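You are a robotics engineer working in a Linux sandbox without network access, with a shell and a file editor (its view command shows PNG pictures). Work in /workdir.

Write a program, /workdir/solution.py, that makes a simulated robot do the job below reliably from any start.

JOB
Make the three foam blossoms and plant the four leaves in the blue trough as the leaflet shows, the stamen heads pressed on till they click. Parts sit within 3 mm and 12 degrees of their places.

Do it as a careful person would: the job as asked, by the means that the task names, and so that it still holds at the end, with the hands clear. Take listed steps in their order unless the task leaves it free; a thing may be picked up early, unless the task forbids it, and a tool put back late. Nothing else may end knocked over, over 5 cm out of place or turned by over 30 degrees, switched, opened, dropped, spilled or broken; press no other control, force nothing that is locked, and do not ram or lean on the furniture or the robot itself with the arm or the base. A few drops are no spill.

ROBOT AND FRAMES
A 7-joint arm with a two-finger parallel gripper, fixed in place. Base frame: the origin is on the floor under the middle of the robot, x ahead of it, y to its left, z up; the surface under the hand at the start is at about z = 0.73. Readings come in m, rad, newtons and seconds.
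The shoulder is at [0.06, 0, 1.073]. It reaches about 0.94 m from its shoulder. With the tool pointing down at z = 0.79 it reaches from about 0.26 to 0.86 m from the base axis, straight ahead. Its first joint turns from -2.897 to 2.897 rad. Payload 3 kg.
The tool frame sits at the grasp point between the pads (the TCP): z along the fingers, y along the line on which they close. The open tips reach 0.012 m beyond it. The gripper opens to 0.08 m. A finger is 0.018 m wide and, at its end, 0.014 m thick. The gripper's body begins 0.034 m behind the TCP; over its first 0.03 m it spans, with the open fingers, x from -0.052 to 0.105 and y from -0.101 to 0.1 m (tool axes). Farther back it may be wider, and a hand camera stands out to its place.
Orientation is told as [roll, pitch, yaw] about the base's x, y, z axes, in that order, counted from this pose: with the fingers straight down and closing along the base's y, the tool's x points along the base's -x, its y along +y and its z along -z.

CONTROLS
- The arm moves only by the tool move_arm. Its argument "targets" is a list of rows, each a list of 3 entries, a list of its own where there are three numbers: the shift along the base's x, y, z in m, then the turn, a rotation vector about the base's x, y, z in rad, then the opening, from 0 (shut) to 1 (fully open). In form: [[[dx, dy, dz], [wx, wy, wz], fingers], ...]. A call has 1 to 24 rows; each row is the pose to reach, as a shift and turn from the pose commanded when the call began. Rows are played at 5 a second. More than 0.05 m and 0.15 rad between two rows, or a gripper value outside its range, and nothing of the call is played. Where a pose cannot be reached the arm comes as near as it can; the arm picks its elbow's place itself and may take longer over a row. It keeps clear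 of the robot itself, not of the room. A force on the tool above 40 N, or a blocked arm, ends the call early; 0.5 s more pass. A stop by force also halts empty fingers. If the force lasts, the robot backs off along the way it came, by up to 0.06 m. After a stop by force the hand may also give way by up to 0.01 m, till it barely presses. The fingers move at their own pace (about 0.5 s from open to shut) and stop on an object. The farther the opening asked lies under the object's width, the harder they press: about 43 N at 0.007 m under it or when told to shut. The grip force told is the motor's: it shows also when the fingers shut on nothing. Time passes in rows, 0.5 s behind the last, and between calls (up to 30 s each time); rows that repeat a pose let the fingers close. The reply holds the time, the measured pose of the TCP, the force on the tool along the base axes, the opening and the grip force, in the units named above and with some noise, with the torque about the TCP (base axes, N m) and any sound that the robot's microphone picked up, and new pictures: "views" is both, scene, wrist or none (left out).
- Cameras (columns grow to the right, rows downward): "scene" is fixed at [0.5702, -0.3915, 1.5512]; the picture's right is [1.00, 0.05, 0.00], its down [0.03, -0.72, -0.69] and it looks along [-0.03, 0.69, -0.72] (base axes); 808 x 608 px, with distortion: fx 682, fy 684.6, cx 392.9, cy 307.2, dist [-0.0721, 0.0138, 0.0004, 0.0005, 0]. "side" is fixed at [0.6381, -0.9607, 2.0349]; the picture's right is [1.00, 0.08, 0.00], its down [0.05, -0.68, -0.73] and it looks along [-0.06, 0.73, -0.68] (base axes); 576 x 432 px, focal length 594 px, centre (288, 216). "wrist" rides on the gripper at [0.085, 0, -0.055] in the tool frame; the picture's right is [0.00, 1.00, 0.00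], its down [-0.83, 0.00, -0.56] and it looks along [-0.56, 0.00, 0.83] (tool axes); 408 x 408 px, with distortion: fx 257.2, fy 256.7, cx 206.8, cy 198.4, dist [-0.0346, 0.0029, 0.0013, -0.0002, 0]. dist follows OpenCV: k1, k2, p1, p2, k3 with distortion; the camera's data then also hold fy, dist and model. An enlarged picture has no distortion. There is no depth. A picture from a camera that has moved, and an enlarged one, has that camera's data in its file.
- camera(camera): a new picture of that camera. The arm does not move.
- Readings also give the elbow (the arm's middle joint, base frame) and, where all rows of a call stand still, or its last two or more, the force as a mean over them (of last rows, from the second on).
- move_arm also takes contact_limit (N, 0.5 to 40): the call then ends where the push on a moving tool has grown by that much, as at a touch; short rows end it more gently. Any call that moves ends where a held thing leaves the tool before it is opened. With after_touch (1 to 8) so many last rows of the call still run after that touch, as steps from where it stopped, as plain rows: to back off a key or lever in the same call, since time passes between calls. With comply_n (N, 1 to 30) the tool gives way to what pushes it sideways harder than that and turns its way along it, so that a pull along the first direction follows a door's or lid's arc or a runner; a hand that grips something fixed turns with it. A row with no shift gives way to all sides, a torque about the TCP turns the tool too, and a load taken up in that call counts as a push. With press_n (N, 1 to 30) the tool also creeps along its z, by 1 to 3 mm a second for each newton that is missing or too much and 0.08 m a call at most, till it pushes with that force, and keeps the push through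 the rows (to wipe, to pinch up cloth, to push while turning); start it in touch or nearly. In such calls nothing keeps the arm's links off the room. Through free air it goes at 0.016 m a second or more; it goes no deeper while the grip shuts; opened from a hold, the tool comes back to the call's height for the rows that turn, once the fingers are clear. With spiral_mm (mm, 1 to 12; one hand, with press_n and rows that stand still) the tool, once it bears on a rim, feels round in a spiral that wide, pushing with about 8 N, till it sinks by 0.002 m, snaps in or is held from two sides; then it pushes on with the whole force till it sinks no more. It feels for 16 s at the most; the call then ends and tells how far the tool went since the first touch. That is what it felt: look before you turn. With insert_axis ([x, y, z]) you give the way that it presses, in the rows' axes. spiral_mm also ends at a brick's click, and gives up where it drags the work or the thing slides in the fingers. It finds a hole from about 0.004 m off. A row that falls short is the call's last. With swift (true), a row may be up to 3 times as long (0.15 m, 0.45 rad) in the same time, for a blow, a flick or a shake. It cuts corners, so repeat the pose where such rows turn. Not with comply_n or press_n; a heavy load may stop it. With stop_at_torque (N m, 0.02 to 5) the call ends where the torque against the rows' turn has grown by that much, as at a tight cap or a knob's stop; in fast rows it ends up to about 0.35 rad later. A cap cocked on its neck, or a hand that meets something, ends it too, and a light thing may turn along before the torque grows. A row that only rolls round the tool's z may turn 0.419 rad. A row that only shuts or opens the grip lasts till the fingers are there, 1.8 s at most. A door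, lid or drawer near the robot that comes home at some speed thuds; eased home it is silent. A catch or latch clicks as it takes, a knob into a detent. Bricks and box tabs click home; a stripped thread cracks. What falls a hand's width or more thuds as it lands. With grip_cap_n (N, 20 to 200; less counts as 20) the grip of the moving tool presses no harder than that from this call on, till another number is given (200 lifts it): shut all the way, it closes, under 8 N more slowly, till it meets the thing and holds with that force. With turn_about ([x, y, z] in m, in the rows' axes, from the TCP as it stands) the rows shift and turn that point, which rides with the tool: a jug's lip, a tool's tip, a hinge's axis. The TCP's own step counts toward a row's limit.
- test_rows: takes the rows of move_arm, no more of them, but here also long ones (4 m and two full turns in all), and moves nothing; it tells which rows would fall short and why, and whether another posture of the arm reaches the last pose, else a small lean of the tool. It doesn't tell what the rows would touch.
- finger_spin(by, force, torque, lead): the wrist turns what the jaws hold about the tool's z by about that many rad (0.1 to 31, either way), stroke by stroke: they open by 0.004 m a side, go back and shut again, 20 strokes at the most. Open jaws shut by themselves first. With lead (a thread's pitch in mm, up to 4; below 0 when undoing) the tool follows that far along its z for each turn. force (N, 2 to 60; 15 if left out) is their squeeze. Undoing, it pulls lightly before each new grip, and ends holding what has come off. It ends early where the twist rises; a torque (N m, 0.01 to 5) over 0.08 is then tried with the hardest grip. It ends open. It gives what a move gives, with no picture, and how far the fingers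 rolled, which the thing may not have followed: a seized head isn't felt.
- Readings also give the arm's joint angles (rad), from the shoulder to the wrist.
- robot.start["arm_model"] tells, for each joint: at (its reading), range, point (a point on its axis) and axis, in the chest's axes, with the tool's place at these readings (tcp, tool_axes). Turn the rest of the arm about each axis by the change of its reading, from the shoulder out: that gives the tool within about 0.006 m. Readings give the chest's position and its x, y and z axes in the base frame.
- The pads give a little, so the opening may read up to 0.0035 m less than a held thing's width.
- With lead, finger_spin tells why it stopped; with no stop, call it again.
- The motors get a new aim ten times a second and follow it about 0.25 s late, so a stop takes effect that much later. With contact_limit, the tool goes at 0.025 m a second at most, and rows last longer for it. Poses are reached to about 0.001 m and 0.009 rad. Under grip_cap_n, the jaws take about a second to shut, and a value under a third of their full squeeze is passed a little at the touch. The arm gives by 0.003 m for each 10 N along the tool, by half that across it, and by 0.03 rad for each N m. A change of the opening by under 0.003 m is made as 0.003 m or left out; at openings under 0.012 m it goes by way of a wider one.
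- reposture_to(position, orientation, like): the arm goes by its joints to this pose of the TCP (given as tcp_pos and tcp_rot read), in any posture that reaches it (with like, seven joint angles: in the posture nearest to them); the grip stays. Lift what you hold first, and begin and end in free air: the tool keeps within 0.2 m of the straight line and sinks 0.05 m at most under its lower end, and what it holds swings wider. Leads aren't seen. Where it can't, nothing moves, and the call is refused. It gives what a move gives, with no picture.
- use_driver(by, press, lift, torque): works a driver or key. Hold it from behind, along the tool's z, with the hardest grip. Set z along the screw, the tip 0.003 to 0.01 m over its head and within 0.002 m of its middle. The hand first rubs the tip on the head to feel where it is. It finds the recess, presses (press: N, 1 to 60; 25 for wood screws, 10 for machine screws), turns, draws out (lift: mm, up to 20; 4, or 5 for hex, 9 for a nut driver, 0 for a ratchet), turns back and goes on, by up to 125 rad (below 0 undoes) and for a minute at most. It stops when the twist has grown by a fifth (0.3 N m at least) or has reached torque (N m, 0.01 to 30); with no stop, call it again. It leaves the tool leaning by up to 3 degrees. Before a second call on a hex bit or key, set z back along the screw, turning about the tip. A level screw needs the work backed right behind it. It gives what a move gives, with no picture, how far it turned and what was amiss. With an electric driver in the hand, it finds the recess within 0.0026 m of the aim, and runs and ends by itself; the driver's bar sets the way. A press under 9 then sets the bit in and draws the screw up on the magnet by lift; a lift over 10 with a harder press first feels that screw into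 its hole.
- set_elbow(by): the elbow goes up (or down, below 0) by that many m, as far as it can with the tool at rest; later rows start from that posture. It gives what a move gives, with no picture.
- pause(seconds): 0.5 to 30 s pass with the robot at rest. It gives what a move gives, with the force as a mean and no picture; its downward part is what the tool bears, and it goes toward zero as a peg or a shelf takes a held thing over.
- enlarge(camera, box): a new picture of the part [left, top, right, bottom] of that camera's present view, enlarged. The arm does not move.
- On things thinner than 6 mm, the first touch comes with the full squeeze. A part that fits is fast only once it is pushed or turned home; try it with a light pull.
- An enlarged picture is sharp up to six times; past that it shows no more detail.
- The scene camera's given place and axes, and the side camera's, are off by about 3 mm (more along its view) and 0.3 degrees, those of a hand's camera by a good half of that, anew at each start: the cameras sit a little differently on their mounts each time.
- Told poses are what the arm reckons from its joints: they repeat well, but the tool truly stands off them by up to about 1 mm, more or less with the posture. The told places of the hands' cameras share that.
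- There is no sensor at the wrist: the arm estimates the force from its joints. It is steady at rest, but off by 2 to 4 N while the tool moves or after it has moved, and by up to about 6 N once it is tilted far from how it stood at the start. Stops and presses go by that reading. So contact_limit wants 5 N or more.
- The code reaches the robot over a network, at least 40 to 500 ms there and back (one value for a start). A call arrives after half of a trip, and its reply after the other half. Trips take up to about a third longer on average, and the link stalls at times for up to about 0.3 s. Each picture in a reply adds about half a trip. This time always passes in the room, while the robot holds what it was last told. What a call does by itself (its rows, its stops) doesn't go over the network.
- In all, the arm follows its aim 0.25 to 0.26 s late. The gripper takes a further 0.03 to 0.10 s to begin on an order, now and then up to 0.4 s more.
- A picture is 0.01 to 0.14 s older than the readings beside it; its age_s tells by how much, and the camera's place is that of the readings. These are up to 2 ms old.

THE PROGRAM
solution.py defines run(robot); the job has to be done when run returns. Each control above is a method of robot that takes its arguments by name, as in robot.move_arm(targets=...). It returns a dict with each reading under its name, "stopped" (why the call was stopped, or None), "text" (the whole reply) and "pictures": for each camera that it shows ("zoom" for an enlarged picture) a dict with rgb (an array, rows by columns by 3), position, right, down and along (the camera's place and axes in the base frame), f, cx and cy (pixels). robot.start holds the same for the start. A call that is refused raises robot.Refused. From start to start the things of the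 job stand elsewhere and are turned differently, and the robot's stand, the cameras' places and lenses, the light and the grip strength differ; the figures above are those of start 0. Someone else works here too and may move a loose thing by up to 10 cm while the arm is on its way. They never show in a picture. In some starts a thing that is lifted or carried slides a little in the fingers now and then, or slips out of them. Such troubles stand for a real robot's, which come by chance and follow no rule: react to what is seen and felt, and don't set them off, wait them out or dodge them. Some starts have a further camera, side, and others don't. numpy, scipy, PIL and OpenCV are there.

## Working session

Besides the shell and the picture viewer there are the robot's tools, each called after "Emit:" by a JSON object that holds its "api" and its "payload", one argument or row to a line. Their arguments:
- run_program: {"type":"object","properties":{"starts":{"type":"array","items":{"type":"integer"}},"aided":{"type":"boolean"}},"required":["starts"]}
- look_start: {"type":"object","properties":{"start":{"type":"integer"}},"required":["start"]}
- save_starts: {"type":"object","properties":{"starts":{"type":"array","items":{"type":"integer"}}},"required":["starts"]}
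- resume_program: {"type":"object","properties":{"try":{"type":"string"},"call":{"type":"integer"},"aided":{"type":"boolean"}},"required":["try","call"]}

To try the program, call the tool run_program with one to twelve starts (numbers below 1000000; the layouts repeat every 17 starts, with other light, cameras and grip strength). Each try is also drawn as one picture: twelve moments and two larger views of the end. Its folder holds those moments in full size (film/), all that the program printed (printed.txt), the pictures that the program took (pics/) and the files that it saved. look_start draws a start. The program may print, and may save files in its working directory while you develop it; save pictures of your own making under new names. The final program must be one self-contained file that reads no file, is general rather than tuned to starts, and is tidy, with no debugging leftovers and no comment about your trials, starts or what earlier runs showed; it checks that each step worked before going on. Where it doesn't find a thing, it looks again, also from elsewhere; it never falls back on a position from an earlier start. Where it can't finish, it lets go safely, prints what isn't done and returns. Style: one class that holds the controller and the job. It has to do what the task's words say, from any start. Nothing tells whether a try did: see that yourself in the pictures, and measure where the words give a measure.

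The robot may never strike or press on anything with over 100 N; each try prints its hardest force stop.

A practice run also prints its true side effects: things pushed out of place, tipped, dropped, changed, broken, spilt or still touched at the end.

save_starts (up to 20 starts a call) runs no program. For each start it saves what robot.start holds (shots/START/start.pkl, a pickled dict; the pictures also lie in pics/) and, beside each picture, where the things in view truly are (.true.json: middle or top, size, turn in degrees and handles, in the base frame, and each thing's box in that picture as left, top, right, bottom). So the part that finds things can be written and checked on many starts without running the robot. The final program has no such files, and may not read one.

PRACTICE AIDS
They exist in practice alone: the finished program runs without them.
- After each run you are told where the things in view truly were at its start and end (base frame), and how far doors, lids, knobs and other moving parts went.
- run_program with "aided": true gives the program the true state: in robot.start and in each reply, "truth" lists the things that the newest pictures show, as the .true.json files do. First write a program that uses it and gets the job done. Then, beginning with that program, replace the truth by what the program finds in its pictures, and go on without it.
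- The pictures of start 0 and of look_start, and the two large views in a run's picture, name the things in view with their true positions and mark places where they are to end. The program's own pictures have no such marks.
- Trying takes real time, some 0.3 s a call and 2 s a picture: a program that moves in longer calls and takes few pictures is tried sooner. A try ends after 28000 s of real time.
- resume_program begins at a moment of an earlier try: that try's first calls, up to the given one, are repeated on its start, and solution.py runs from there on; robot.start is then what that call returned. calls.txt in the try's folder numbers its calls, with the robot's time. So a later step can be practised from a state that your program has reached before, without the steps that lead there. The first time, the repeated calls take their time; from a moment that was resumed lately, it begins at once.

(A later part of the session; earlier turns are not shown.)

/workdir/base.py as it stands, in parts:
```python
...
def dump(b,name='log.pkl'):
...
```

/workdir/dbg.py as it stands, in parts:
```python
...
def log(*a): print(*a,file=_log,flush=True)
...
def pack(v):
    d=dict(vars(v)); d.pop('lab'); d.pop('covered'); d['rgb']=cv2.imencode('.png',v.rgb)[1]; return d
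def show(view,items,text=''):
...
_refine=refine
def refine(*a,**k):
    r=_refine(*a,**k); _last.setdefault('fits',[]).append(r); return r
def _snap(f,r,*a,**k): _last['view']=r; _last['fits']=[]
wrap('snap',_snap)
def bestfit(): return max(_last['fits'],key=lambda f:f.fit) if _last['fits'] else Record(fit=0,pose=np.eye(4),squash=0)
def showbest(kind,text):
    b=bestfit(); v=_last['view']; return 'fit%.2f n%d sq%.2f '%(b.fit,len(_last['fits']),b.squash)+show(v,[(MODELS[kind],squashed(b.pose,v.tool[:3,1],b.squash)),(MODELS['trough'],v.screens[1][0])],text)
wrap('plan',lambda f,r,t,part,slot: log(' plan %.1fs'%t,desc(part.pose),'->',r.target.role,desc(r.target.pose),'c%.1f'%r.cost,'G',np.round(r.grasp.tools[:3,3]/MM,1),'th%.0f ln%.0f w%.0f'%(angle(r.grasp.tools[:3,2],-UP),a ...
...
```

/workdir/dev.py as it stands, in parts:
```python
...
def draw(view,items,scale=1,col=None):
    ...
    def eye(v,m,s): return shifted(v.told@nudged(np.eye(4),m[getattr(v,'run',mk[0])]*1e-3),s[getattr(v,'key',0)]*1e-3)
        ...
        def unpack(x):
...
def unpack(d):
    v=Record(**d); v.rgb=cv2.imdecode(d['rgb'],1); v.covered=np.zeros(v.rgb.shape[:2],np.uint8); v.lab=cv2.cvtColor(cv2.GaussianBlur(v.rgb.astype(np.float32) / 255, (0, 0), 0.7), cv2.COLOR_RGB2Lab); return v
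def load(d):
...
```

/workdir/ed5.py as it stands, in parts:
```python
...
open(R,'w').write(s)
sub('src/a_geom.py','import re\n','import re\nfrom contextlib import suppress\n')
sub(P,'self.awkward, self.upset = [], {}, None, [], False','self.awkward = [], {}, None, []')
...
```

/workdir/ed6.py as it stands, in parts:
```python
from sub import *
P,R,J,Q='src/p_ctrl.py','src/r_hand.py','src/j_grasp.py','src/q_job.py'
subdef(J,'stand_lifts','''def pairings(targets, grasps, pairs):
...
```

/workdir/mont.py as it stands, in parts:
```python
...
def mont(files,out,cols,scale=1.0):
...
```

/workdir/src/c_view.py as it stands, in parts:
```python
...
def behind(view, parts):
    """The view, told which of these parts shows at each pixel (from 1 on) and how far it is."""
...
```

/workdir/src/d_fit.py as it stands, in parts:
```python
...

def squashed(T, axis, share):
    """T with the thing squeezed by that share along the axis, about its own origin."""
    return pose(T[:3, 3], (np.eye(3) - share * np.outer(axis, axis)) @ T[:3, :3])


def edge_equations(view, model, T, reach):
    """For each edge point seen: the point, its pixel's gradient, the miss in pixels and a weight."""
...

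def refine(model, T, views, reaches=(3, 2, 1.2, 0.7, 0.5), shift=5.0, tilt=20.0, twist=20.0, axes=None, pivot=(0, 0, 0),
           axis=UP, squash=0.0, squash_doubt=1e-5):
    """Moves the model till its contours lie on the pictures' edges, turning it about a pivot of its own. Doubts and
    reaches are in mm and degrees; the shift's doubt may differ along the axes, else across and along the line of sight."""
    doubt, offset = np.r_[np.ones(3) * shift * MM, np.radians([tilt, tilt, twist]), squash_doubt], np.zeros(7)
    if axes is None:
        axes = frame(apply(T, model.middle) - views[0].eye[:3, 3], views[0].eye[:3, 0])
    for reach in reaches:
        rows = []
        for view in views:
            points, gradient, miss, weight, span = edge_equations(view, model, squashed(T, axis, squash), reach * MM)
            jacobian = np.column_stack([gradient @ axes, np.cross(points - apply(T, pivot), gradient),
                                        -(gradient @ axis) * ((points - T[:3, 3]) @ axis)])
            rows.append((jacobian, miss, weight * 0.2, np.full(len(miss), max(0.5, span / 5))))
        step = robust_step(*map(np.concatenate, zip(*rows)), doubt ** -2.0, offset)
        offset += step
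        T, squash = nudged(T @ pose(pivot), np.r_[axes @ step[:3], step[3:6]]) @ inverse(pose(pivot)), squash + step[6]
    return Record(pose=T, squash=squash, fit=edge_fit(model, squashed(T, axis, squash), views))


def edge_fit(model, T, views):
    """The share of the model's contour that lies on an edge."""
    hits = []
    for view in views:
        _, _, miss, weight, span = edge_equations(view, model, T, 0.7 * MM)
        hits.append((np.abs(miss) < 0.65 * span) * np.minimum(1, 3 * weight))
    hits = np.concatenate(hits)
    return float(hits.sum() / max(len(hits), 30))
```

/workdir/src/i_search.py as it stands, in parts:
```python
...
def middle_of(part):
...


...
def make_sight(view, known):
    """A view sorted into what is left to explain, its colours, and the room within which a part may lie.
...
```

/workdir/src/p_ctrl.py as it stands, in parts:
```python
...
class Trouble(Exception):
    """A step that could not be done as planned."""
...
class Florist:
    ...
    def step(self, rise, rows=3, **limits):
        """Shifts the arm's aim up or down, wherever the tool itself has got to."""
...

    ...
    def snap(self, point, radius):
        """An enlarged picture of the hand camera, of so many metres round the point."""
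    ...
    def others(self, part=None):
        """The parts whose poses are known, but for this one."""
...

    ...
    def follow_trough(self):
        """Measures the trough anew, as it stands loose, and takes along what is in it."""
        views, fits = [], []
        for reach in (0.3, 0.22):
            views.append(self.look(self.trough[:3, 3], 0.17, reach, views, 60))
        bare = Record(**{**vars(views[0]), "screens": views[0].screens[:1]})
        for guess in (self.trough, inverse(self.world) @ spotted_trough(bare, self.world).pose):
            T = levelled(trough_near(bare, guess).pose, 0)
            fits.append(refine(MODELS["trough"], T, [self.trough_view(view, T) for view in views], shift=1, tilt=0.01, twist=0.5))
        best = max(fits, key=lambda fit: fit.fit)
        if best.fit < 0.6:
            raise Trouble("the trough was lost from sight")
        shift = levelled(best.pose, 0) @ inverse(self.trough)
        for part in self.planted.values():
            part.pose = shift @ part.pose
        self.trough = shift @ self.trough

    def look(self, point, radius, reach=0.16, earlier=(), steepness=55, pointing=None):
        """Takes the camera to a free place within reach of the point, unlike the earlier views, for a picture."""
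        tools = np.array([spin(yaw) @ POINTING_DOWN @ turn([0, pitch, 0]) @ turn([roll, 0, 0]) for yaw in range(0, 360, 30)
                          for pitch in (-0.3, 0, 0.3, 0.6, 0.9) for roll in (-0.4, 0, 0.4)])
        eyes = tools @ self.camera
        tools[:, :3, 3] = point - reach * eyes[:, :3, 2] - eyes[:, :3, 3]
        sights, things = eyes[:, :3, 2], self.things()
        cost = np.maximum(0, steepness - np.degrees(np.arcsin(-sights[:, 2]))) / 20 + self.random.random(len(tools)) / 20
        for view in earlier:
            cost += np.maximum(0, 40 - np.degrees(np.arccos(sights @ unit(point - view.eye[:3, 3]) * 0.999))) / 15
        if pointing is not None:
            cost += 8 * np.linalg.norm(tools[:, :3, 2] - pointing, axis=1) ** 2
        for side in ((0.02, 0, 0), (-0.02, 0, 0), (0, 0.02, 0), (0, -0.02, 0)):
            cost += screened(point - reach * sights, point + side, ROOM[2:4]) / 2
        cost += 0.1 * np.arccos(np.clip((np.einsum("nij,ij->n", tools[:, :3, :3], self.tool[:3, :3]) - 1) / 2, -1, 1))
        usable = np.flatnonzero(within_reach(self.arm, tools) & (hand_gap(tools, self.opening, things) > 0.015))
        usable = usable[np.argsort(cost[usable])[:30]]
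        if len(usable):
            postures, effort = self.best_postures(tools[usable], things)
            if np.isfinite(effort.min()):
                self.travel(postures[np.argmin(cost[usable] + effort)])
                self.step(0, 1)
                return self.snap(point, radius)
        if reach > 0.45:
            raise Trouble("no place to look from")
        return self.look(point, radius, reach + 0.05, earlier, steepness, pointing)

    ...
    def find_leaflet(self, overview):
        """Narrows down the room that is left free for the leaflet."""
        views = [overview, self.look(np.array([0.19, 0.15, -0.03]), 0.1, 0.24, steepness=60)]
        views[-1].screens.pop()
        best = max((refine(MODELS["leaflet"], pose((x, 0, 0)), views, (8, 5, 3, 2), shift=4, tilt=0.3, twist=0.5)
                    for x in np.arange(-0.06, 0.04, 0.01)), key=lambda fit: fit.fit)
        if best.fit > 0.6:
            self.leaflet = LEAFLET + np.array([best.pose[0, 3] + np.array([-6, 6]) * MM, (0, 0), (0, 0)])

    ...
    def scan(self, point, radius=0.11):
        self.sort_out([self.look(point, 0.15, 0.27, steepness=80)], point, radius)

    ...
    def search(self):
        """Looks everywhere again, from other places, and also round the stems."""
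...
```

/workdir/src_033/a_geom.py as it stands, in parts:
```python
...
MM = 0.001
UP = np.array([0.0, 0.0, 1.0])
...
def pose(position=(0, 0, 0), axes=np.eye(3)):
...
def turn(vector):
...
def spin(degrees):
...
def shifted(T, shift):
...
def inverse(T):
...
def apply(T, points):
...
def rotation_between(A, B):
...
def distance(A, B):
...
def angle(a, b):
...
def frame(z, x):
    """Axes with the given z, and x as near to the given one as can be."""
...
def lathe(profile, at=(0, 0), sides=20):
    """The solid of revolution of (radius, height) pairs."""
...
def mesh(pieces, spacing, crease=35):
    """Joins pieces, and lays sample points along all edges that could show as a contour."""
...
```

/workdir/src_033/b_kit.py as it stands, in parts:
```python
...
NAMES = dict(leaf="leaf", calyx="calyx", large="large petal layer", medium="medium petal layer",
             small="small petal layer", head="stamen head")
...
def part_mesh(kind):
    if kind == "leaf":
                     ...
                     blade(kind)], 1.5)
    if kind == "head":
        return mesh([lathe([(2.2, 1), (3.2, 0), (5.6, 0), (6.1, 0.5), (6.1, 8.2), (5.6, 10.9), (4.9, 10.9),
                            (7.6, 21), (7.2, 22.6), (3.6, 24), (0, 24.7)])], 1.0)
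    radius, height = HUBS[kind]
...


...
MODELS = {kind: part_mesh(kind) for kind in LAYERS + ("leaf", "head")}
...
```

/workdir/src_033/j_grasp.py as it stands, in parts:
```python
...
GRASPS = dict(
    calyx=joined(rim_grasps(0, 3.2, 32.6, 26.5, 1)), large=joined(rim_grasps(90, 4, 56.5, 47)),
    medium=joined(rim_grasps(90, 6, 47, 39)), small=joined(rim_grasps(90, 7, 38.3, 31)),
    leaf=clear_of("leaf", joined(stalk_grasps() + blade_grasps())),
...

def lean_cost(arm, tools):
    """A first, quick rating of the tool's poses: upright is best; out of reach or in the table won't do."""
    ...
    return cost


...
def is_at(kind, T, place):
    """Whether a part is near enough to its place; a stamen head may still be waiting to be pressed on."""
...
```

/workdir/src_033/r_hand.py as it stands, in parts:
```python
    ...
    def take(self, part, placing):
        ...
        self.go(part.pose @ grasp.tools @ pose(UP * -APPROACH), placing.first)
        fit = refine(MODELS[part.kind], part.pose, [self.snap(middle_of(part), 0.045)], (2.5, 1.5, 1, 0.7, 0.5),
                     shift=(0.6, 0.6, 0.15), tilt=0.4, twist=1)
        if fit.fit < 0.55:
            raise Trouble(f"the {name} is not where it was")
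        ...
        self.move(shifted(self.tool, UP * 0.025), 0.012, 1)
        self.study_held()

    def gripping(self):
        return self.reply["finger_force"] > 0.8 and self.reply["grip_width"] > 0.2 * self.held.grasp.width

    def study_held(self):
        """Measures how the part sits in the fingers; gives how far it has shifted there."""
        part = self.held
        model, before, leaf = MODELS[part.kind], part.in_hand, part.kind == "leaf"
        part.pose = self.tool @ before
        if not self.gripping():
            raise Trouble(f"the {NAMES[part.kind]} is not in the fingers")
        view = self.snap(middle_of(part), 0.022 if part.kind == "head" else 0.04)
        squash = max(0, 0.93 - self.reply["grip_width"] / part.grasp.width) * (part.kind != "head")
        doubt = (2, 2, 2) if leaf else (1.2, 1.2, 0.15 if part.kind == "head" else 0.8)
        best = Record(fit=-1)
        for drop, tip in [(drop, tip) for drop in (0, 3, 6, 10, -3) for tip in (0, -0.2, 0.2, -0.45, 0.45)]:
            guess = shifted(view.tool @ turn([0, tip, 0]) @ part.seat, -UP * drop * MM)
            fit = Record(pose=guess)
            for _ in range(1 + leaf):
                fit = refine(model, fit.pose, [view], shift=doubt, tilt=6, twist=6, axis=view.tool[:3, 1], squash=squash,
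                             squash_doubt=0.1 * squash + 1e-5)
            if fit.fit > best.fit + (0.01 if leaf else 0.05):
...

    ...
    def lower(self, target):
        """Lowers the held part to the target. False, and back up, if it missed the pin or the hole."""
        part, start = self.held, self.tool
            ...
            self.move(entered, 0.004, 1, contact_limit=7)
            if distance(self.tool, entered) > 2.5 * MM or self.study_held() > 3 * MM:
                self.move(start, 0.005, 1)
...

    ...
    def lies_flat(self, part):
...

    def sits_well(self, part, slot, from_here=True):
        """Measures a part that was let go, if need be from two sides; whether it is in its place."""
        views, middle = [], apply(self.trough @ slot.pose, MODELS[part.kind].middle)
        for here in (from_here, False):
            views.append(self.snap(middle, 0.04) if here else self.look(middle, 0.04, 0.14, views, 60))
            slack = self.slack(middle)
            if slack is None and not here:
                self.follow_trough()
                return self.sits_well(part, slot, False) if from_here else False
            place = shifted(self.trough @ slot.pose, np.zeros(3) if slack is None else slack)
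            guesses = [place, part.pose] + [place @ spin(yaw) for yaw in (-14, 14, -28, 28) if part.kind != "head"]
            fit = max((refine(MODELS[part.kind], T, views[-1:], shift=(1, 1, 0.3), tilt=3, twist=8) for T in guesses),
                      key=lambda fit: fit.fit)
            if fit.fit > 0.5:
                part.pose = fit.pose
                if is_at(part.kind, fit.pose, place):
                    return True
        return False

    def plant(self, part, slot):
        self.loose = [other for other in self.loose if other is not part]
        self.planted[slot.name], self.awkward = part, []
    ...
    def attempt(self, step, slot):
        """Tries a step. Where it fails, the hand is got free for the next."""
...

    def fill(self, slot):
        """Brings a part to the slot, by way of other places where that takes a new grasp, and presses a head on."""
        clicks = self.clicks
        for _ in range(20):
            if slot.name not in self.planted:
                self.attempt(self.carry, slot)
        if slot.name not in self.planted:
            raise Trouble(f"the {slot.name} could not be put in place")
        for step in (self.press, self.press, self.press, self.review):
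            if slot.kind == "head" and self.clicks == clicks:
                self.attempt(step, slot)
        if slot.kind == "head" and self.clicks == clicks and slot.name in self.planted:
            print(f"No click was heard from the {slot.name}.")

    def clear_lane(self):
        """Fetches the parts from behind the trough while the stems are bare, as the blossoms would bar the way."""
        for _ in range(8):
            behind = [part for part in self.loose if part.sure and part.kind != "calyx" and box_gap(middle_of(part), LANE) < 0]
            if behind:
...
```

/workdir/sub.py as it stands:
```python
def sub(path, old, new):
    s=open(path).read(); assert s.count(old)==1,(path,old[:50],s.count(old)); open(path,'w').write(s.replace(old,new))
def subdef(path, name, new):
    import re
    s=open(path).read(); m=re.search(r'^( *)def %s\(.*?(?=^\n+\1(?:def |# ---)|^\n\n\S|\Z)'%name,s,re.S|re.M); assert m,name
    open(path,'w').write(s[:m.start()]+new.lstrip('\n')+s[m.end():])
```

View /workdir/v/a.png

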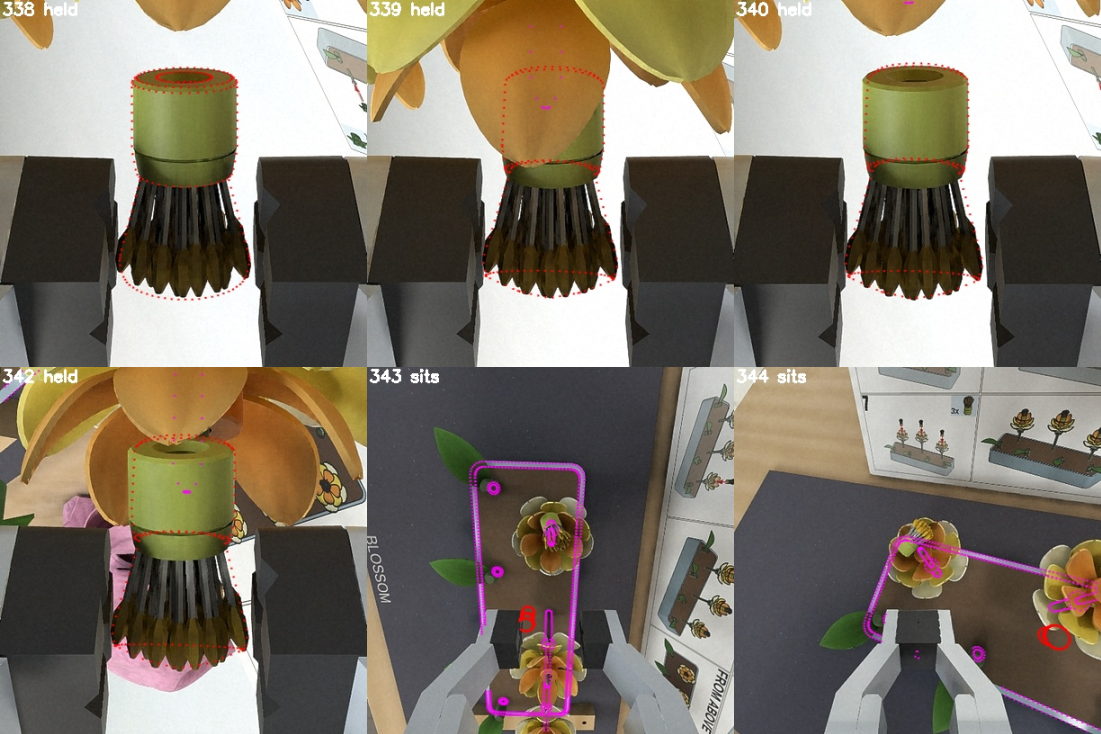

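```bash
cd /workdir && python - <<'P'
from sub import *
sub('dev.py',"v.covered=np.zeros(v.rgb.shape[:2],np.uint8)","v.depth=np.full(v.rgb.shape[:2],9,np.float32)")
sub('dbg.py',"d.pop('lab'); d.pop('covered');","d.pop('lab'); d.pop('owner',0); d['depth0']=cv2.imencode('.png',np.minimum(d.pop('depth')*1e4,65000).astype(np.uint16))[1];")
sub('dev.py',"v.lab=cv2.cvtColor(cv2.GaussianBlur(v.rgb.astype(np.float32) / 255, (0, 0), 0.7), cv2.COLOR_RGB2Lab); return v","v.depth=cv2.imdecode(d['depth0'],-1).astype(np.float32)/1e4 if 'depth0' in d else v.depth; v.lab=cv2.cvtColor(cv2.GaussianBlur(v.rgb.astype(np.float32) / 255, (0, 0), 0.7), cv2.COLOR_RGB2Lab); return v")
sub('dbg.py',"r=_refine(*a,**k); _last.setdefault('fits',[]).append(r); return r","r=_refine(*a,**k); F=_last.setdefault('fits',[]); F.append(Record(**vars(r),model=a[0],views=a[2])); del F[:-60]; return r")
sub('dbg.py',"def _snap(f,r,*a,**k): _last['view']=r; _last['fits']=[]","def _snap(f,r,*a,**k): _last['view']=r")
sub('dbg.py',"def bestfit(): return max(_last['fits'],key=lambda f:f.fit) if _last['fits'] else Record(fit=0,pose=np.eye(4),squash=0)",
"""def lastfits(kind):
    F=[f for f in _last.get('fits',[]) if f.model is MODELS[kind]]; return [f for f in F if f.views[-1].rgb is F[-1].views[-1].rgb]
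def bestfit(kind='trough'): return max(lastfits(kind),key=lambda f:f.fit,default=Record(fit=0,pose=np.eye(4),squash=0,views=[_last['view']]))""")
sub('dbg.py',"""b=bestfit(); v=_last['view']; return 'fit%.2f n%d sq%.2f '%(b.fit,len(_last['fits']),b.squash)+show(v,[(MODELS[kind],squashed(b.pose,v.tool[:3,1],b.squash)),(MODELS['trough'],v.screens[1][0])],text)""",
"""b=bestfit(kind); return 'fit%.2f n%d sq%.2f '%(b.fit,len(lastfits(kind)),b.squash)+' '.join(show(v,[(MODELS[kind],squashed(b.pose,v.tool[:3,1],b.squash)),(MODELS['trough'],v.screens[1][0])],text) for v in b.views)""")
P
cat > hd1.py <<'P'
from dev import *
import re
S=[]
for run in sorted(glob.glob('runs/033_*')):
    cur=None
    for l in open(run+'/log.txt'):
        if l.startswith('=='): cur=l[3:9]; first=True
        m=re.search(r'held moved([\d.]+).* fit([\d.]+) n(\d+) .* (d\d+)',l)
        if cur=='stamen' and m:
            if float(m[1])>3: first=False
            if first and m[3]=='1' and float(m[2])>0.79: S.append(run+'/'+m[4]+'.pkl')
print(len(S)); pickle.dump(S,open('/tmp/heads.pkl','wb'))
ims=[]
for p in S[::max(1,len(S)//6)][:6]:
    d,Ts=pickle.load(open(p,'rb')); v=unpack(d); ims.append(draw(v,[(MODELS['head'],Ts[0])],2)[120:720,140:680])
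mont(ims,'v/a.png',3)
P
export OMP_NUM_THREADS=1 OPENBLAS_NUM_THREADS=1; python hd1.py; sed -n 40,62p dev.py
```

```text
64
            if viewshift:
                for k in keys: s[k]=vs[k]+x[a:a+3]; a+=3
            return dp,Ts,m,s
        def res(x,sep=False):
            dp,Ts,m,s=unpack(x); V=V0+np.tensordot(dp,J,1) if names else V0; P=V[M.ends[:,0]]*(1-M.share)+V[M.ends[:,1]]*M.share
            r=[(np.sum(n*pixels(v,apply(Ts[gi],P[i]),eye(v,m,s)),1)-t)*w for gi,v,i,n,t,w in obs]
            if sep: return r
            r.append(x*0.3*prior)
            if viewshift: r.append(np.concatenate([s[k] for k in keys])/viewshift*1.0)
            return np.concatenate(r)
        nx=len(names)+nd*len(groups)+6*len(mk)*fitmount+3*len(keys)*bool(viewshift)
        x=np.zeros(nx); r=res(x); Jx=np.array([(res(x+1e-3*e)-r)/1e-3 for e in np.eye(nx)]).T; n0=sum(len(o[2]) for o in obs)
        for it in range(15):
            rr=r+Jx@x; w=1/(1+(rr/max(0.5,reach/6))**2); w[n0:]=1
            x=-np.linalg.solve((Jx.T*w)@Jx,(Jx.T*w)@r)
        dp,Ts,m2,s2=unpack(x); rs=res(x,True); mount,vs=m2,s2
        for k,d in zip(names,dp): p[k]+=d
        for g,T in zip(groups,Ts): g['T']=T
        if verbose: print('reach',reach,'med',round(float(np.median(np.abs(np.concatenate(rs)))),3),len(np.concatenate(rs)))
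    for g in groups:
        for v in g['views']: v.eye=eye(v,mount,vs)
    return p,mount,vs,mesh(*build(p))
def pr(p): print({k:round(float(v),2) for k,v in p.items()})
```

View /workdir/v/a.png

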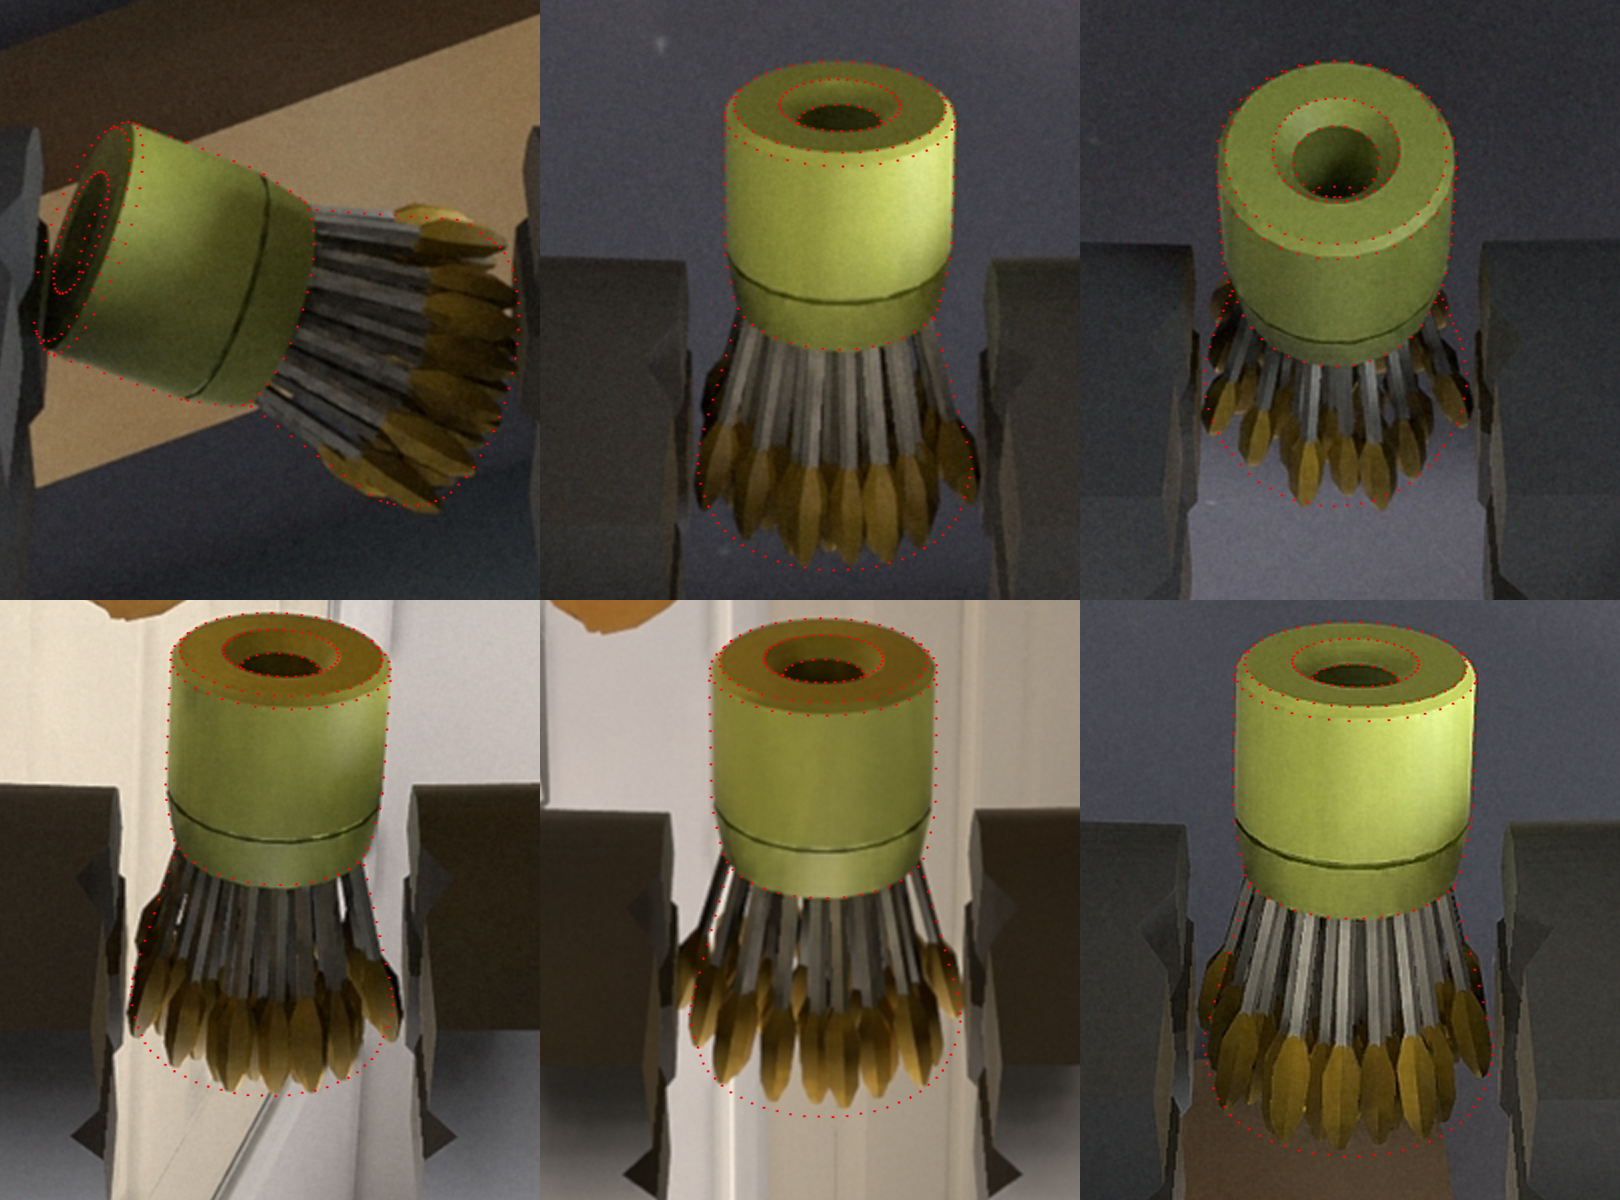

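```bash
cd /workdir && python - <<'P'
from sub import *
subdef('src/a_geom.py','nudged','''
def nudged(T, step, pivot=(0, 0, 0)):
    """T shifted by step[:3] and turned by step[3:6], in the outer frame, about a pivot of its own."""
    return pose(apply(T, pivot) + step[:3], turn(step[3:6])[:3, :3] @ T[:3, :3]) @ inverse(pose(pivot))
''')
sub('src/d_fit.py',"nudged(T @ pose(pivot), np.r_[axes @ step[:3], step[3:6]]) @ inverse(pose(pivot))","nudged(T, np.r_[axes @ step[:3], step[3:6]], pivot)")
P
cat > hd2.py <<'P'
from dev import *
S=pickle.load(open('/tmp/heads.pkl','rb'))[1::2]
base=[(2.2, 1), (3.2, 0), (5.6, 0), (6.1, 0.5), (6.1, 8.1),(6.0,8.1), (5.6, 10.9), (4.9, 10.9)]
MM_={'old':MODELS['head'],'groove':mesh([lathe(base+[(7.6, 21), (7.2, 22.6), (3.6, 24), (0, 24.7)])],1.0),
 'short':mesh([lathe(base+[(7.7, 21), (7.0, 22.0), (3.6, 23.3), (0, 24)])],1.0),
 'base':mesh([lathe(base+[(0,10.9)])],1.0),'fil':mesh([lathe(base+[(6.5,17),(0,17)])],1.0)}
piv=np.array([0,0,.021])
for name,M in MM_.items():
    R=[]
    for p in S:
        d,Ts=pickle.load(open(p,'rb')); v=unpack(d); T0=Ts[0]
        kw=dict(shift=(1.2,1.2,.15),tilt=6,twist=6,pivot=piv)
        g=refine(M,T0,[v],**kw); w=0; conv=[]
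        for drop in (0,3,6,-3):
            for tip in (0,-.2,.2,-.45,.45):
                f=refine(M,nudged(T0,np.r_[-UP*drop*MM,v.tool[:3,1]*tip],piv),[v],**kw)
                if angle(f.pose[:3,2],g.pose[:3,2])>8: w=max(w,f.fit)
                if drop==0 and abs(tip)==.2: conv.append(angle(f.pose[:3,2],g.pose[:3,2]))
        R.append((g.fit,w,g.fit-w,angle(g.pose[:3,2],T0[:3,2]),distance(g.pose,T0)/MM,max(conv)))
    R=np.array(R); print(name,'fit/wrong/margin/dang/dpos/conv  p5',np.percentile(R,5,0).round(2),'med',np.median(R,0).round(2),'p95',np.percentile(R,95,0).round(2))
P
export OMP_NUM_THREADS=1 OPENBLAS_NUM_THREADS=1; time python hd2.py
```

```text
old fit/wrong/margin/dang/dpos/conv  p5 [ 0.79  0.64 -0.01  0.07  0.03  0.62] med [ 0.83  0.75  0.08  0.29  0.11 15.16] p95 [ 0.89  0.85  0.18  4.15  1.52 20.44]
groove fit/wrong/margin/dang/dpos/conv  p5 [0.82 0.59 0.   0.09 0.03 0.19] med [ 0.86  0.68  0.18  0.77  0.24 14.85] p95 [ 0.91  0.84  0.26  3.2   1.1  22.9 ]
short fit/wrong/margin/dang/dpos/conv  p5 [0.81 0.57 0.01 0.15 0.05 0.34] med [ 0.86  0.65  0.2   0.88  0.2  12.16] p95 [ 0.9   0.85  0.29  2.39  0.85 19.04]
base fit/wrong/margin/dang/dpos/conv  p5 [ 0.85  0.56 -0.02  0.23  0.04  0.2 ] med [ 0.91  0.8   0.13  0.93  0.21 18.79] p95 [ 0.95  0.95  0.35  4.75  1.62 28.23]
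fil fit/wrong/margin/dang/dpos/conv  p5 [ 0.83  0.58 -0.01  0.21  0.04  0.43] med [ 0.89  0.77  0.14  0.98  0.18 16.56] p95 [ 0.93  0.9   0.29  2.59  0.95 22.66]
real	1m20.236s
user	1m20.123s
sys	0m0.168s
```

```bash
cd /workdir && python - <<'P'
from sub import *
sub('src/d_fit.py',"fit=edge_fit(model, squashed(T, axis, squash), views))","fit=edge_fit(model, squashed(T, axis, squash), views, min(0.7, 1.4 * reaches[-1])))")
sub('src/d_fit.py',"def edge_fit(model, T, views):","def edge_fit(model, T, views, reach=0.7):")
sub('src/d_fit.py',"edge_equations(view, model, T, 0.7 * MM)","edge_equations(view, model, T, reach * MM)")
P
cat > hd2.py <<'P'
from dev import *
import multiprocessing as mp
S=pickle.load(open('/tmp/heads.pkl','rb'))[1::2]
base=[(2.2, 1), (3.2, 0), (5.6, 0), (6.1, 0.5), (6.1, 8.1),(6.0,8.1), (5.6, 10.9), (4.9, 10.9)]
MM_={'short':mesh([lathe(base+[(7.7, 21), (7.0, 22.0), (3.6, 23.3), (0, 24)])],1.0),
 'fil':mesh([lathe(base+[(6.5,17),(0,17)])],1.0)}
piv=np.array([0,0,.021])
def one(a):
    name,reaches=a; M=MM_[name]; R=[]; cv2.setNumThreads(1)
    for p in S:
        d,Ts=pickle.load(open(p,'rb')); v=unpack(d); T0=Ts[0]
        kw=dict(reaches=reaches,shift=(1.2,1.2,.15),tilt=6,twist=6,pivot=piv)
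        g=refine(M,T0,[v],**kw); w=0; conv={}
        for drop in (0,3):
            for tip in (0,-.1,.1,-.2,.2,-.3,.3,-.45,.45):
                f=refine(M,nudged(T0,np.r_[-UP*drop*MM,v.tool[:3,1]*tip],piv),[v],**kw)
                if angle(f.pose[:3,2],g.pose[:3,2])>5: w=max(w,f.fit)
                if drop==0: conv[tip]=angle(f.pose[:3,2],g.pose[:3,2])
        R.append((g.fit,w,g.fit-w,angle(g.pose[:3,2],T0[:3,2]),conv[-.1],conv[.1],conv[-.2],conv[.2]))
    R=np.array(R); return '%s %s\n p5 %s\n med %s\n p90 %s'%(name,reaches,np.percentile(R,5,0).round(2),np.median(R,0).round(2),np.percentile(R,90,0).round(2))
for r in mp.Pool(2).map(one,[('short',(3,2,1.2,.7,.4,.25)),('short',(1.5,1,1,.7,.5,.4,.25)),('short',(1,.7,.5,.3,.2,.15)),('fil',(1.5,1,1,.7,.5,.4,.25))]): print(r)
P
export OMP_NUM_THREADS=1 OPENBLAS_NUM_THREADS=1; time python hd2.py
```

```text
short (3, 2, 1.2, 0.7, 0.4, 0.25)
 p5 [0.63 0.41 0.06 0.08 0.05 0.06 0.11 0.16]
 med [ 0.75  0.48  0.27  0.77  0.15  0.15  0.53 11.89]
 p90 [ 0.81  0.63  0.36  2.13  0.61  0.57  9.49 16.21]
short (1.5, 1, 1, 0.7, 0.5, 0.4, 0.25)
 p5 [0.63 0.4  0.06 0.05 0.05 0.05 0.2  0.28]
 med [ 0.75  0.49  0.29  0.64  0.14  0.37  6.57 12.64]
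 p90 [ 0.81  0.6   0.36  1.82  1.45  8.76 15.76 17.16]
short (1, 0.7, 0.5, 0.3, 0.2, 0.15)
 p5 [0.52 0.31 0.04 0.12 0.06 0.05 0.47 1.54]
 med [ 0.66  0.38  0.29  0.53  0.56  0.69 11.62 11.99]
 p90 [ 0.73  0.52  0.36  1.55  4.11  8.04 14.77 16.83]
fil (1.5, 1, 1, 0.7, 0.5, 0.4, 0.25)
 p5 [0.67 0.38 0.07 0.09 0.06 0.07 0.21 0.33]
 med [ 0.82  0.48  0.36  0.6   0.12  0.47 12.54 11.55]
 p90 [ 0.88  0.58  0.43  1.89  0.84  8.53 18.61 19.39]
real	0m37.946s
user	1m11.155s
sys	0m0.200s
```

```bash
cd /workdir && python - <<'P'
from sub import *
sub('src/b_kit.py','''(6.1, 0.5), (6.1, 8.2), (5.6, 10.9), (4.9, 10.9),
                            (7.6, 21), (7.2, 22.6), (3.6, 24), (0, 24.7)])], 1.0)''','''(6.1, 0.5), (6.1, 8.1), (6, 8.1), (5.6, 10.9), (4.9, 10.9),
                            (7.7, 21), (7.1, 22.2), (3.6, 23.6), (0, 24.4)])], 1.0)''')
sub('src/d_fit.py','''def squashed(''','''REACHES, FINE_REACHES = (3, 2, 1.2, 0.7, 0.5), (3, 2, 1.2, 0.7, 0.4, 0.25)


def squashed(''')
sub('src/d_fit.py','reaches=(3, 2, 1.2, 0.7, 0.5), shift','reaches=REACHES, shift')
sub('src/j_grasp.py','32.6, 26.5, 1)','32.6, 29.7, 1)')
sub('src/j_grasp.py','38.3, 31)','38.3, 33.2)')
sub('src/j_grasp.py','''def lean_cost(''','''def pinch_point(kind, seat):
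    """The point of a part, seated so in the fingers, about which it may swivel."""
    if kind == "leaf":
        return inverse(seat)[:3, 3]
    points = MODELS[kind].hull
    return np.mean([np.average(points, 0, np.exp(side * apply(seat, points)[:, 1] / MM)) for side in (-1, 1)], 0)


def held_fit(kind, seat, view, squash):
    """Fits a part in the fingers, which may have slid down or swivelled from its seat there. The picture tells little
    of a head's or calyx's distance, so that is left to the seat."""
    leaf, axes, pivot = kind == "leaf", view.tool[:3, :3], pinch_point(kind, seat)
    ways = dict(leaf=dict(shift=2), calyx=dict(shift=(0.1, 1, 1), axes=axes),
                head=dict(shift=(1.2, 1.2, 0.15), reaches=FINE_REACHES)).get(kind, dict(shift=(1.2, 1.2, 0.8)))
    best, good = Record(fit=-1), dict(leaf=0.86, calyx=0.86, head=0.7).get(kind, 0.78)
    for drop, tip in [(drop, tip) for drop in (0, 3, 6, 10, -3) for tip in (0, -0.15, 0.15, -0.3, 0.3, -0.47, 0.47)]:
        guess = nudged(view.tool @ seat, np.r_[-UP * drop * MM, axes[:, 1] * tip], pivot)
        fit = Record(pose=guess)
        for _ in range(1 + leaf):
            fit = refine(MODELS[kind], fit.pose, [view], tilt=6, twist=6, pivot=pivot, axis=axes[:, 1], squash=squash,
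                         squash_doubt=0.1 * squash + 1e-5, **ways)
        if fit.fit > best.fit + (0.01 if leaf else 0.05):
            best = Record(**vars(fit), seat=inverse(view.tool) @ (fit.pose if leaf else guess))
        if best.fit > good:
            break
    return best


def lean_cost(''')
subdef('src/r_hand.py','study_held','''
    def study_held(self):
        """Measures how the part sits in the fingers; gives how far it has shifted there."""
        part, before, width = self.held, self.held.in_hand, self.reply["grip_width"]
        part.pose = self.tool @ before
        if not self.gripping():
            raise Trouble(f"the {NAMES[part.kind]} is not in the fingers")
        view = behind(self.snap(middle_of(part), 0.022 if part.kind == "head" else 0.04), self.others())
        fit = held_fit(part.kind, part.seat, view, max(0, 0.93 - width / part.grasp.width) * (part.kind != "head"))
        if fit.fit < 0.5:
            raise Trouble(f"the {NAMES[part.kind]} can't be made out in the fingers")
        part.in_hand, part.seat = inverse(view.tool) @ fit.pose, fit.seat
        if part.kind == "leaf" and part.grasp.grip == 0 and width > 4 * MM and abs(part.in_hand[1, 2]) < 0.12:
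            part.in_hand = pose(part.in_hand[:3, 3] * [1, 0, 1], frame(part.in_hand[:3, 2] * [1, 0, 1], part.in_hand[:3, 0]))
        part.pose = view.tool @ part.in_hand
        return distance(before, part.in_hand) + 0.012 * np.linalg.norm(rotation_between(before, part.in_hand))
''')
sub('src/r_hand.py','''        fit = refine(MODELS[part.kind], part.pose, [self.snap(middle_of(part), 0.045)], (2.5, 1.5, 1, 0.7, 0.5),
                     shift=(0.6, 0.6, 0.15), tilt=0.4, twist=1)
''','''        view, flat = behind(self.snap(middle_of(part), 0.045), self.others(part)), self.lies_flat(part)
        fit = refine(MODELS[part.kind], part.pose, [view], (2.5, 1.5, 1, 0.7, 0.5), shift=(0.6, 0.6, 0.15), tilt=0.4, twist=1,
                     axes=np.eye(3) if flat else None)
''')
sub('src/r_hand.py','self.reply["finger_force"] > 0.8','self.reply["finger_force"] > 0.45')
sub('src/r_hand.py','''        """Lowers the held part to the target. False, and back up, if it missed the pin or the hole."""''','''        """Lowers the held part to the target. False, and back up, if it missed the pin or the hole:
        foam then gives way in the fingers, while a head stops the hand."""''')
sub('src/r_hand.py','> 2.5 * MM or self.study_held() > 3 * MM:','> 2.5 * MM or part.kind != "head" and self.study_held() > 3 * MM:')
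subdef('src/r_hand.py','sits_well','''
    def sits_well(self, part, slot, from_here=True):
        """Measures a part that was let go, if need be from two sides; whether it is in its place."""
        views, middle, head = [], apply(self.trough @ slot.pose, MODELS[part.kind].middle), part.kind == "head"
        for here in (from_here and not head, False):
            views.append(self.snap(middle, 0.04) if here else self.look(middle, 0.04, 0.14, views, (35, 50) if head else (60, 90)))
            slack = self.slack(middle)
            if slack is None and not here:
                self.follow_trough()
                return self.sits_well(part, slot, False) if from_here else False
            place = shifted(self.trough @ slot.pose, np.zeros(3) if slack is None else slack)
            guesses = [place, part.pose] + [place @ spin(yaw) for yaw in (-14, 14, -28, 28) if not head]
            view = behind(views[-1], self.others(part))
            fit = max((refine(MODELS[part.kind], T, [view], FINE_REACHES if head else REACHES, shift=(1, 1, 0.3), tilt=3, twist=8)
                       for T in guesses), key=lambda fit: fit.fit)
            if fit.fit > 0.5:
                part.pose = fit.pose
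                if is_at(part.kind, fit.pose, place):
                    return True
        return False
''')
subdef('src/r_hand.py','fill','''
    def fill(self, slot):
        """Brings a part to the slot, by way of other places where that takes a new grasp, and presses a head on."""
        clicks, presses = self.clicks, 0
        for _ in range(24):
            if slot.name not in self.planted:
                self.attempt(self.carry, slot)
            elif slot.kind != "head" or self.clicks > clicks:
                return
            elif presses == 5:
                return print(f"No click was heard from the {slot.name}.")
            else:
                presses += 1
                self.attempt(self.press, slot)
                if self.clicks == clicks:
                    self.attempt(self.review, slot)
        raise Trouble(f"the {slot.name} could not be put in place")
''')
sub('src/p_ctrl.py','earlier=(), steepness=55, pointing=None','earlier=(), slopes=(55, 90), pointing=None')
sub('src/p_ctrl.py','''        cost = np.maximum(0, steepness - np.degrees(np.arcsin(-sights[:, 2]))) / 20 + self.random.random(len(tools)) / 20
''','''        slope = np.degrees(np.arcsin(-sights[:, 2]))
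        cost = np.abs(slope - np.clip(slope, *slopes)) / 20 + self.random.random(len(tools)) / 20
''')
sub('src/p_ctrl.py','earlier, steepness, pointing)','earlier, slopes, pointing)')
sub('src/p_ctrl.py','reach, views, 60))','reach, views, (60, 90)))')
sub('src/p_ctrl.py','0.24, steepness=60)','0.24, slopes=(60, 90))')
sub('src/p_ctrl.py','0.27, steepness=80)','0.27, slopes=(80, 90))')
P
grep -n steepness src/*.py
export OMP_NUM_THREADS=1 OPENBLAS_NUM_THREADS=1; time python chk6.py 2>&1 | cut -c1-150 | head -60
```

```text
start 0 22s {'calyx': 3, 'leaf': 6, 'large': 9, 'medium': 3, 'head': 3, 'small': 3}
   leaf/leaf at [ 89. 165. -34.] e [-143.   75.   -8.] tilt 110 dt 20 fit 0.05 merit 47 sure 0
   large/leaf at [428. 231. -32.] e [196. 141.  -6.] tilt 0 dt -90 fit 0.00 merit 0 sure 0
   large/leaf at [331. 197. -32.] e [ 98. 107.  -6.] tilt 0 dt -90 fit 0.00 merit 0 sure 0
   leaf/leaf at [ 203. -242.  -32.] e [-9. -9.  1.] tilt 0 dt -90 fit 0.00 merit 0 sure 0
   large/leaf at [164. 200. -32.] e [-68. 110.  -6.] tilt 0 dt -90 fit 0.00 merit 0 sure 0
   leaf/leaf at [124. 172. -32.] e [-108.   82.   -6.] tilt 0 dt -90 fit 0.00 merit 0 sure 0
   large/leaf at [ 176. -213.  -32.] e [-36.  19.   1.] tilt 0 dt -90 fit 0.00 merit 0 sure 0
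   large/calyx at [ -8. 194. -32.] e [121. 104.   3.] tilt 0 dt 0 fit 0.00 merit 0 sure 0
   large/calyx at [-167.  177.  -32.] e [-38.  86.   3.] tilt 0 dt 0 fit 0.00 merit 0 sure 0
start 10 24s {'calyx': 3, 'leaf': 6, 'large': 7, 'medium': 3, 'head': 3, 'small': 3}
   large/calyx at [-17. 199. -27.] e [118. 109.   8.] tilt 29 dt 29 fit 1.16 merit 1161 sure 0
   leaf/leaf at [117. 164.  -9.] e [-108.   72.   17.] tilt 71 dt -19 fit 0.05 merit 51 sure 0
   large/leaf at [430. 230. -32.] e [163. 150.  -6.] tilt 0 dt -90 fit 0.00 merit 0 sure 0
   large/leaf at [146. 172. -32.] e [-80.  80.  -6.] tilt 0 dt -90 fit 0.00 merit 0 sure 0
   leaf/leaf at [104. 170. -32.] e [-122.   78.   -6.] tilt 0 dt -90 fit 0.00 merit 0 sure 0
   large/calyx at [-191.  173.  -32.] e [-57.  83.   3.] tilt 0 dt 0 fit 0.00 merit 0 sure 0
start 12 28s {'calyx': 4, 'leaf': 5, 'large': 7, 'medium': 3, 'head': 4, 'small': 3}
   leaf/leaf at [124. 184. -30.] e [-72. 124.   2.] tilt 116 dt 92 fit 0.06 merit 62 sure 1
   large/calyx at [-61. 207. -29.] e [17. 92.  6.] tilt 21 dt 21 fit 1.45 merit 1447 sure 0
   calyx/leaf at [ 177. -134.  -28.] e [-23.  -5.   6.] tilt 60 dt 31 fit 0.16 merit 158 sure 0
   leaf/calyx at [ 62. 187. -32.] e [84. 73.  3.] tilt 110 dt 110 fit 0.08 merit 79 sure 0
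   leaf/leaf at [204.  51.   7.] e [ 8. -8. 38.] tilt 88 dt 64 fit 0.05 merit 50 sure 0
   large/leaf at [429. 232. -32.] e [122. 128.  -6.] tilt 0 dt -90 fit 0.00 merit 0 sure 0
   large/leaf at [162. 200. -32.] e [-34. 141.  -1.] tilt 0 dt -24 fit 0.00 merit 0 sure 0
   head/head at [137. 196. -32.] e [ 0.  0. -0.] tilt 0 dt 0 fit 0.00 merit 0 sure 0
   large/calyx at [-190.  171.  -32.] e [-113.   57.    3.] tilt 0 dt 0 fit 0.00 merit 0 sure 0
   large/large at [-373.  -30.  -32.] e [-2.  1.  3.] tilt 0 dt 0 fit 0.00 merit 0 sure 0
start 13 29s {'calyx': 5, 'leaf': 7, 'large': 7, 'medium': 3, 'head': 3, 'small': 3}
   large/calyx at [-83. 166.   0.] e [-80.  76.  34.] tilt 39 dt 39 fit 1.46 merit 1456 sure 0
   leaf/leaf at [175. -70.   5.] e [-25.  -2.  38.] tilt 103 dt 72 fit 0.10 merit 98 sure 0
   leaf/calyx at [123. 163. -17.] e [125.  73.  18.] tilt 56 dt 56 fit 0.10 merit 95 sure 0
   leaf/leaf at [217. -67.   3.] e [17.  1. 36.] tilt 104 dt 73 fit 0.09 merit 93 sure 0
   calyx/calyx at [125. 167. -21.] e [127.  77.  13.] tilt 80 dt 80 fit 0.06 merit 60 sure 0
   leaf/calyx at [ 61. 184. -20.] e [64. 93. 14.] tilt 123 dt 123 fit 0.06 merit 56 sure 0
   calyx/leaf at [162. 175. -37.] e [-144.  106.  -12.] tilt 52 dt -38 fit 0.06 merit 55 sure 0
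   large/leaf at [430. 230. -32.] e [125. 161.  -7.] tilt 0 dt -90 fit 0.00 merit 0 sure 0
   leaf/leaf at [ 278. -235.  -32.] e [18. -7. -1.] tilt 0 dt -90 fit 0.00 merit 0 sure 0
   large/calyx at [148. 171. -32.] e [151.  81.   2.] tilt 0 dt 0 fit 0.00 merit 0 sure 0
   large/calyx at [-188.  170.  -32.] e [19. 59.  2.] tilt 0 dt 0 fit 0.00 merit 0 sure 0
start 15 24s {'calyx': 5, 'leaf': 5, 'large': 7, 'medium': 2, 'head': 4, 'small': 3}
   calyx/calyx at [-199.   12.  -33.] e [ 4. -1.  2.] tilt 15 dt 15 fit 0.68 merit 683 sure 1
   large/calyx at [ 17. 214. -28.] e [111. 119.   6.] tilt 8 dt 8 fit 1.31 merit 1309 sure 0
   leaf/leaf at [205.  78.   8.] e [ 8. 14. 39.] tilt 92 dt 66 fit 0.11 merit 105 sure 0
   calyx/leaf at [130. 159. -17.] e [-67.  95.  14.] tilt 52 dt 26 fit 0.05 merit 55 sure 0
   calyx/leaf at [162. 165. -36.] e [-35. 100.  -5.] tilt 47 dt 21 fit 0.05 merit 46 sure 0
   large/leaf at [430. 230. -32.] e [ 77. 168.  -7.] tilt 0 dt -90 fit 0.00 merit 0 sure 0
   large/leaf at [166. 173. -32.] e [-31. 108.  -1.] tilt 0 dt -26 fit 0.00 merit 0 sure 0
   head/head at [-173. -210.  -32.] e [-0. -0. -0.] tilt 0 dt 0 fit 0.00 merit 0 sure 0
   leaf/leaf at [107. 171. -32.] e [-90. 106.  -1.] tilt 0 dt -26 fit 0.00 merit 0 sure 0
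   large/calyx at [-169.  167.  -32.] e [-75.  72.   2.] tilt 0 dt 0 fit 0.00 merit 0 sure 0
start 16 26s {'calyx': 3, 'leaf': 4, 'large': 8, 'medium': 2, 'head': 8, 'small': 3}
   calyx/calyx at [-210.   64.  -33.] e [ 2. -0.  2.] tilt 12 dt 12 fit 0.66 merit 656 sure 1
   large/calyx at [-72. 163. -12.] e [140.  98.  23.] tilt 65 dt 65 fit 0.87 merit 874 sure 0
   large/large at [-458.  -14.  -38.] e [ 2. -1.  3.] tilt 2 dt 2 fit 0.81 merit 813 sure 0
   large/leaf at [435. 234. -32.] e [137. 129.  -6.] tilt 0 dt -90 fit 0.00 merit 0 sure 0
   large/leaf at [332. 196. -32.] e [35. 92. -6.] tilt 0 dt -90 fit 0.00 merit 0 sure 0
   large/calyx at [164. 187. -32.] e [72. 94.  3.] tilt 0 dt 0 fit 0.00 merit 0 sure 0
   head/head at [ 65. -82. -32.] e [ 0. -0. -0.] tilt 0 dt 0 fit 0.00 merit 0 sure 0
   large/calyx at [-178.  169.  -32.] e [ 34. 104.   3.] tilt 0 dt 0 fit 0.00 merit 0 sure 0
real	2m27.277s
user	4m30.065s
sys	0m7.653s
```

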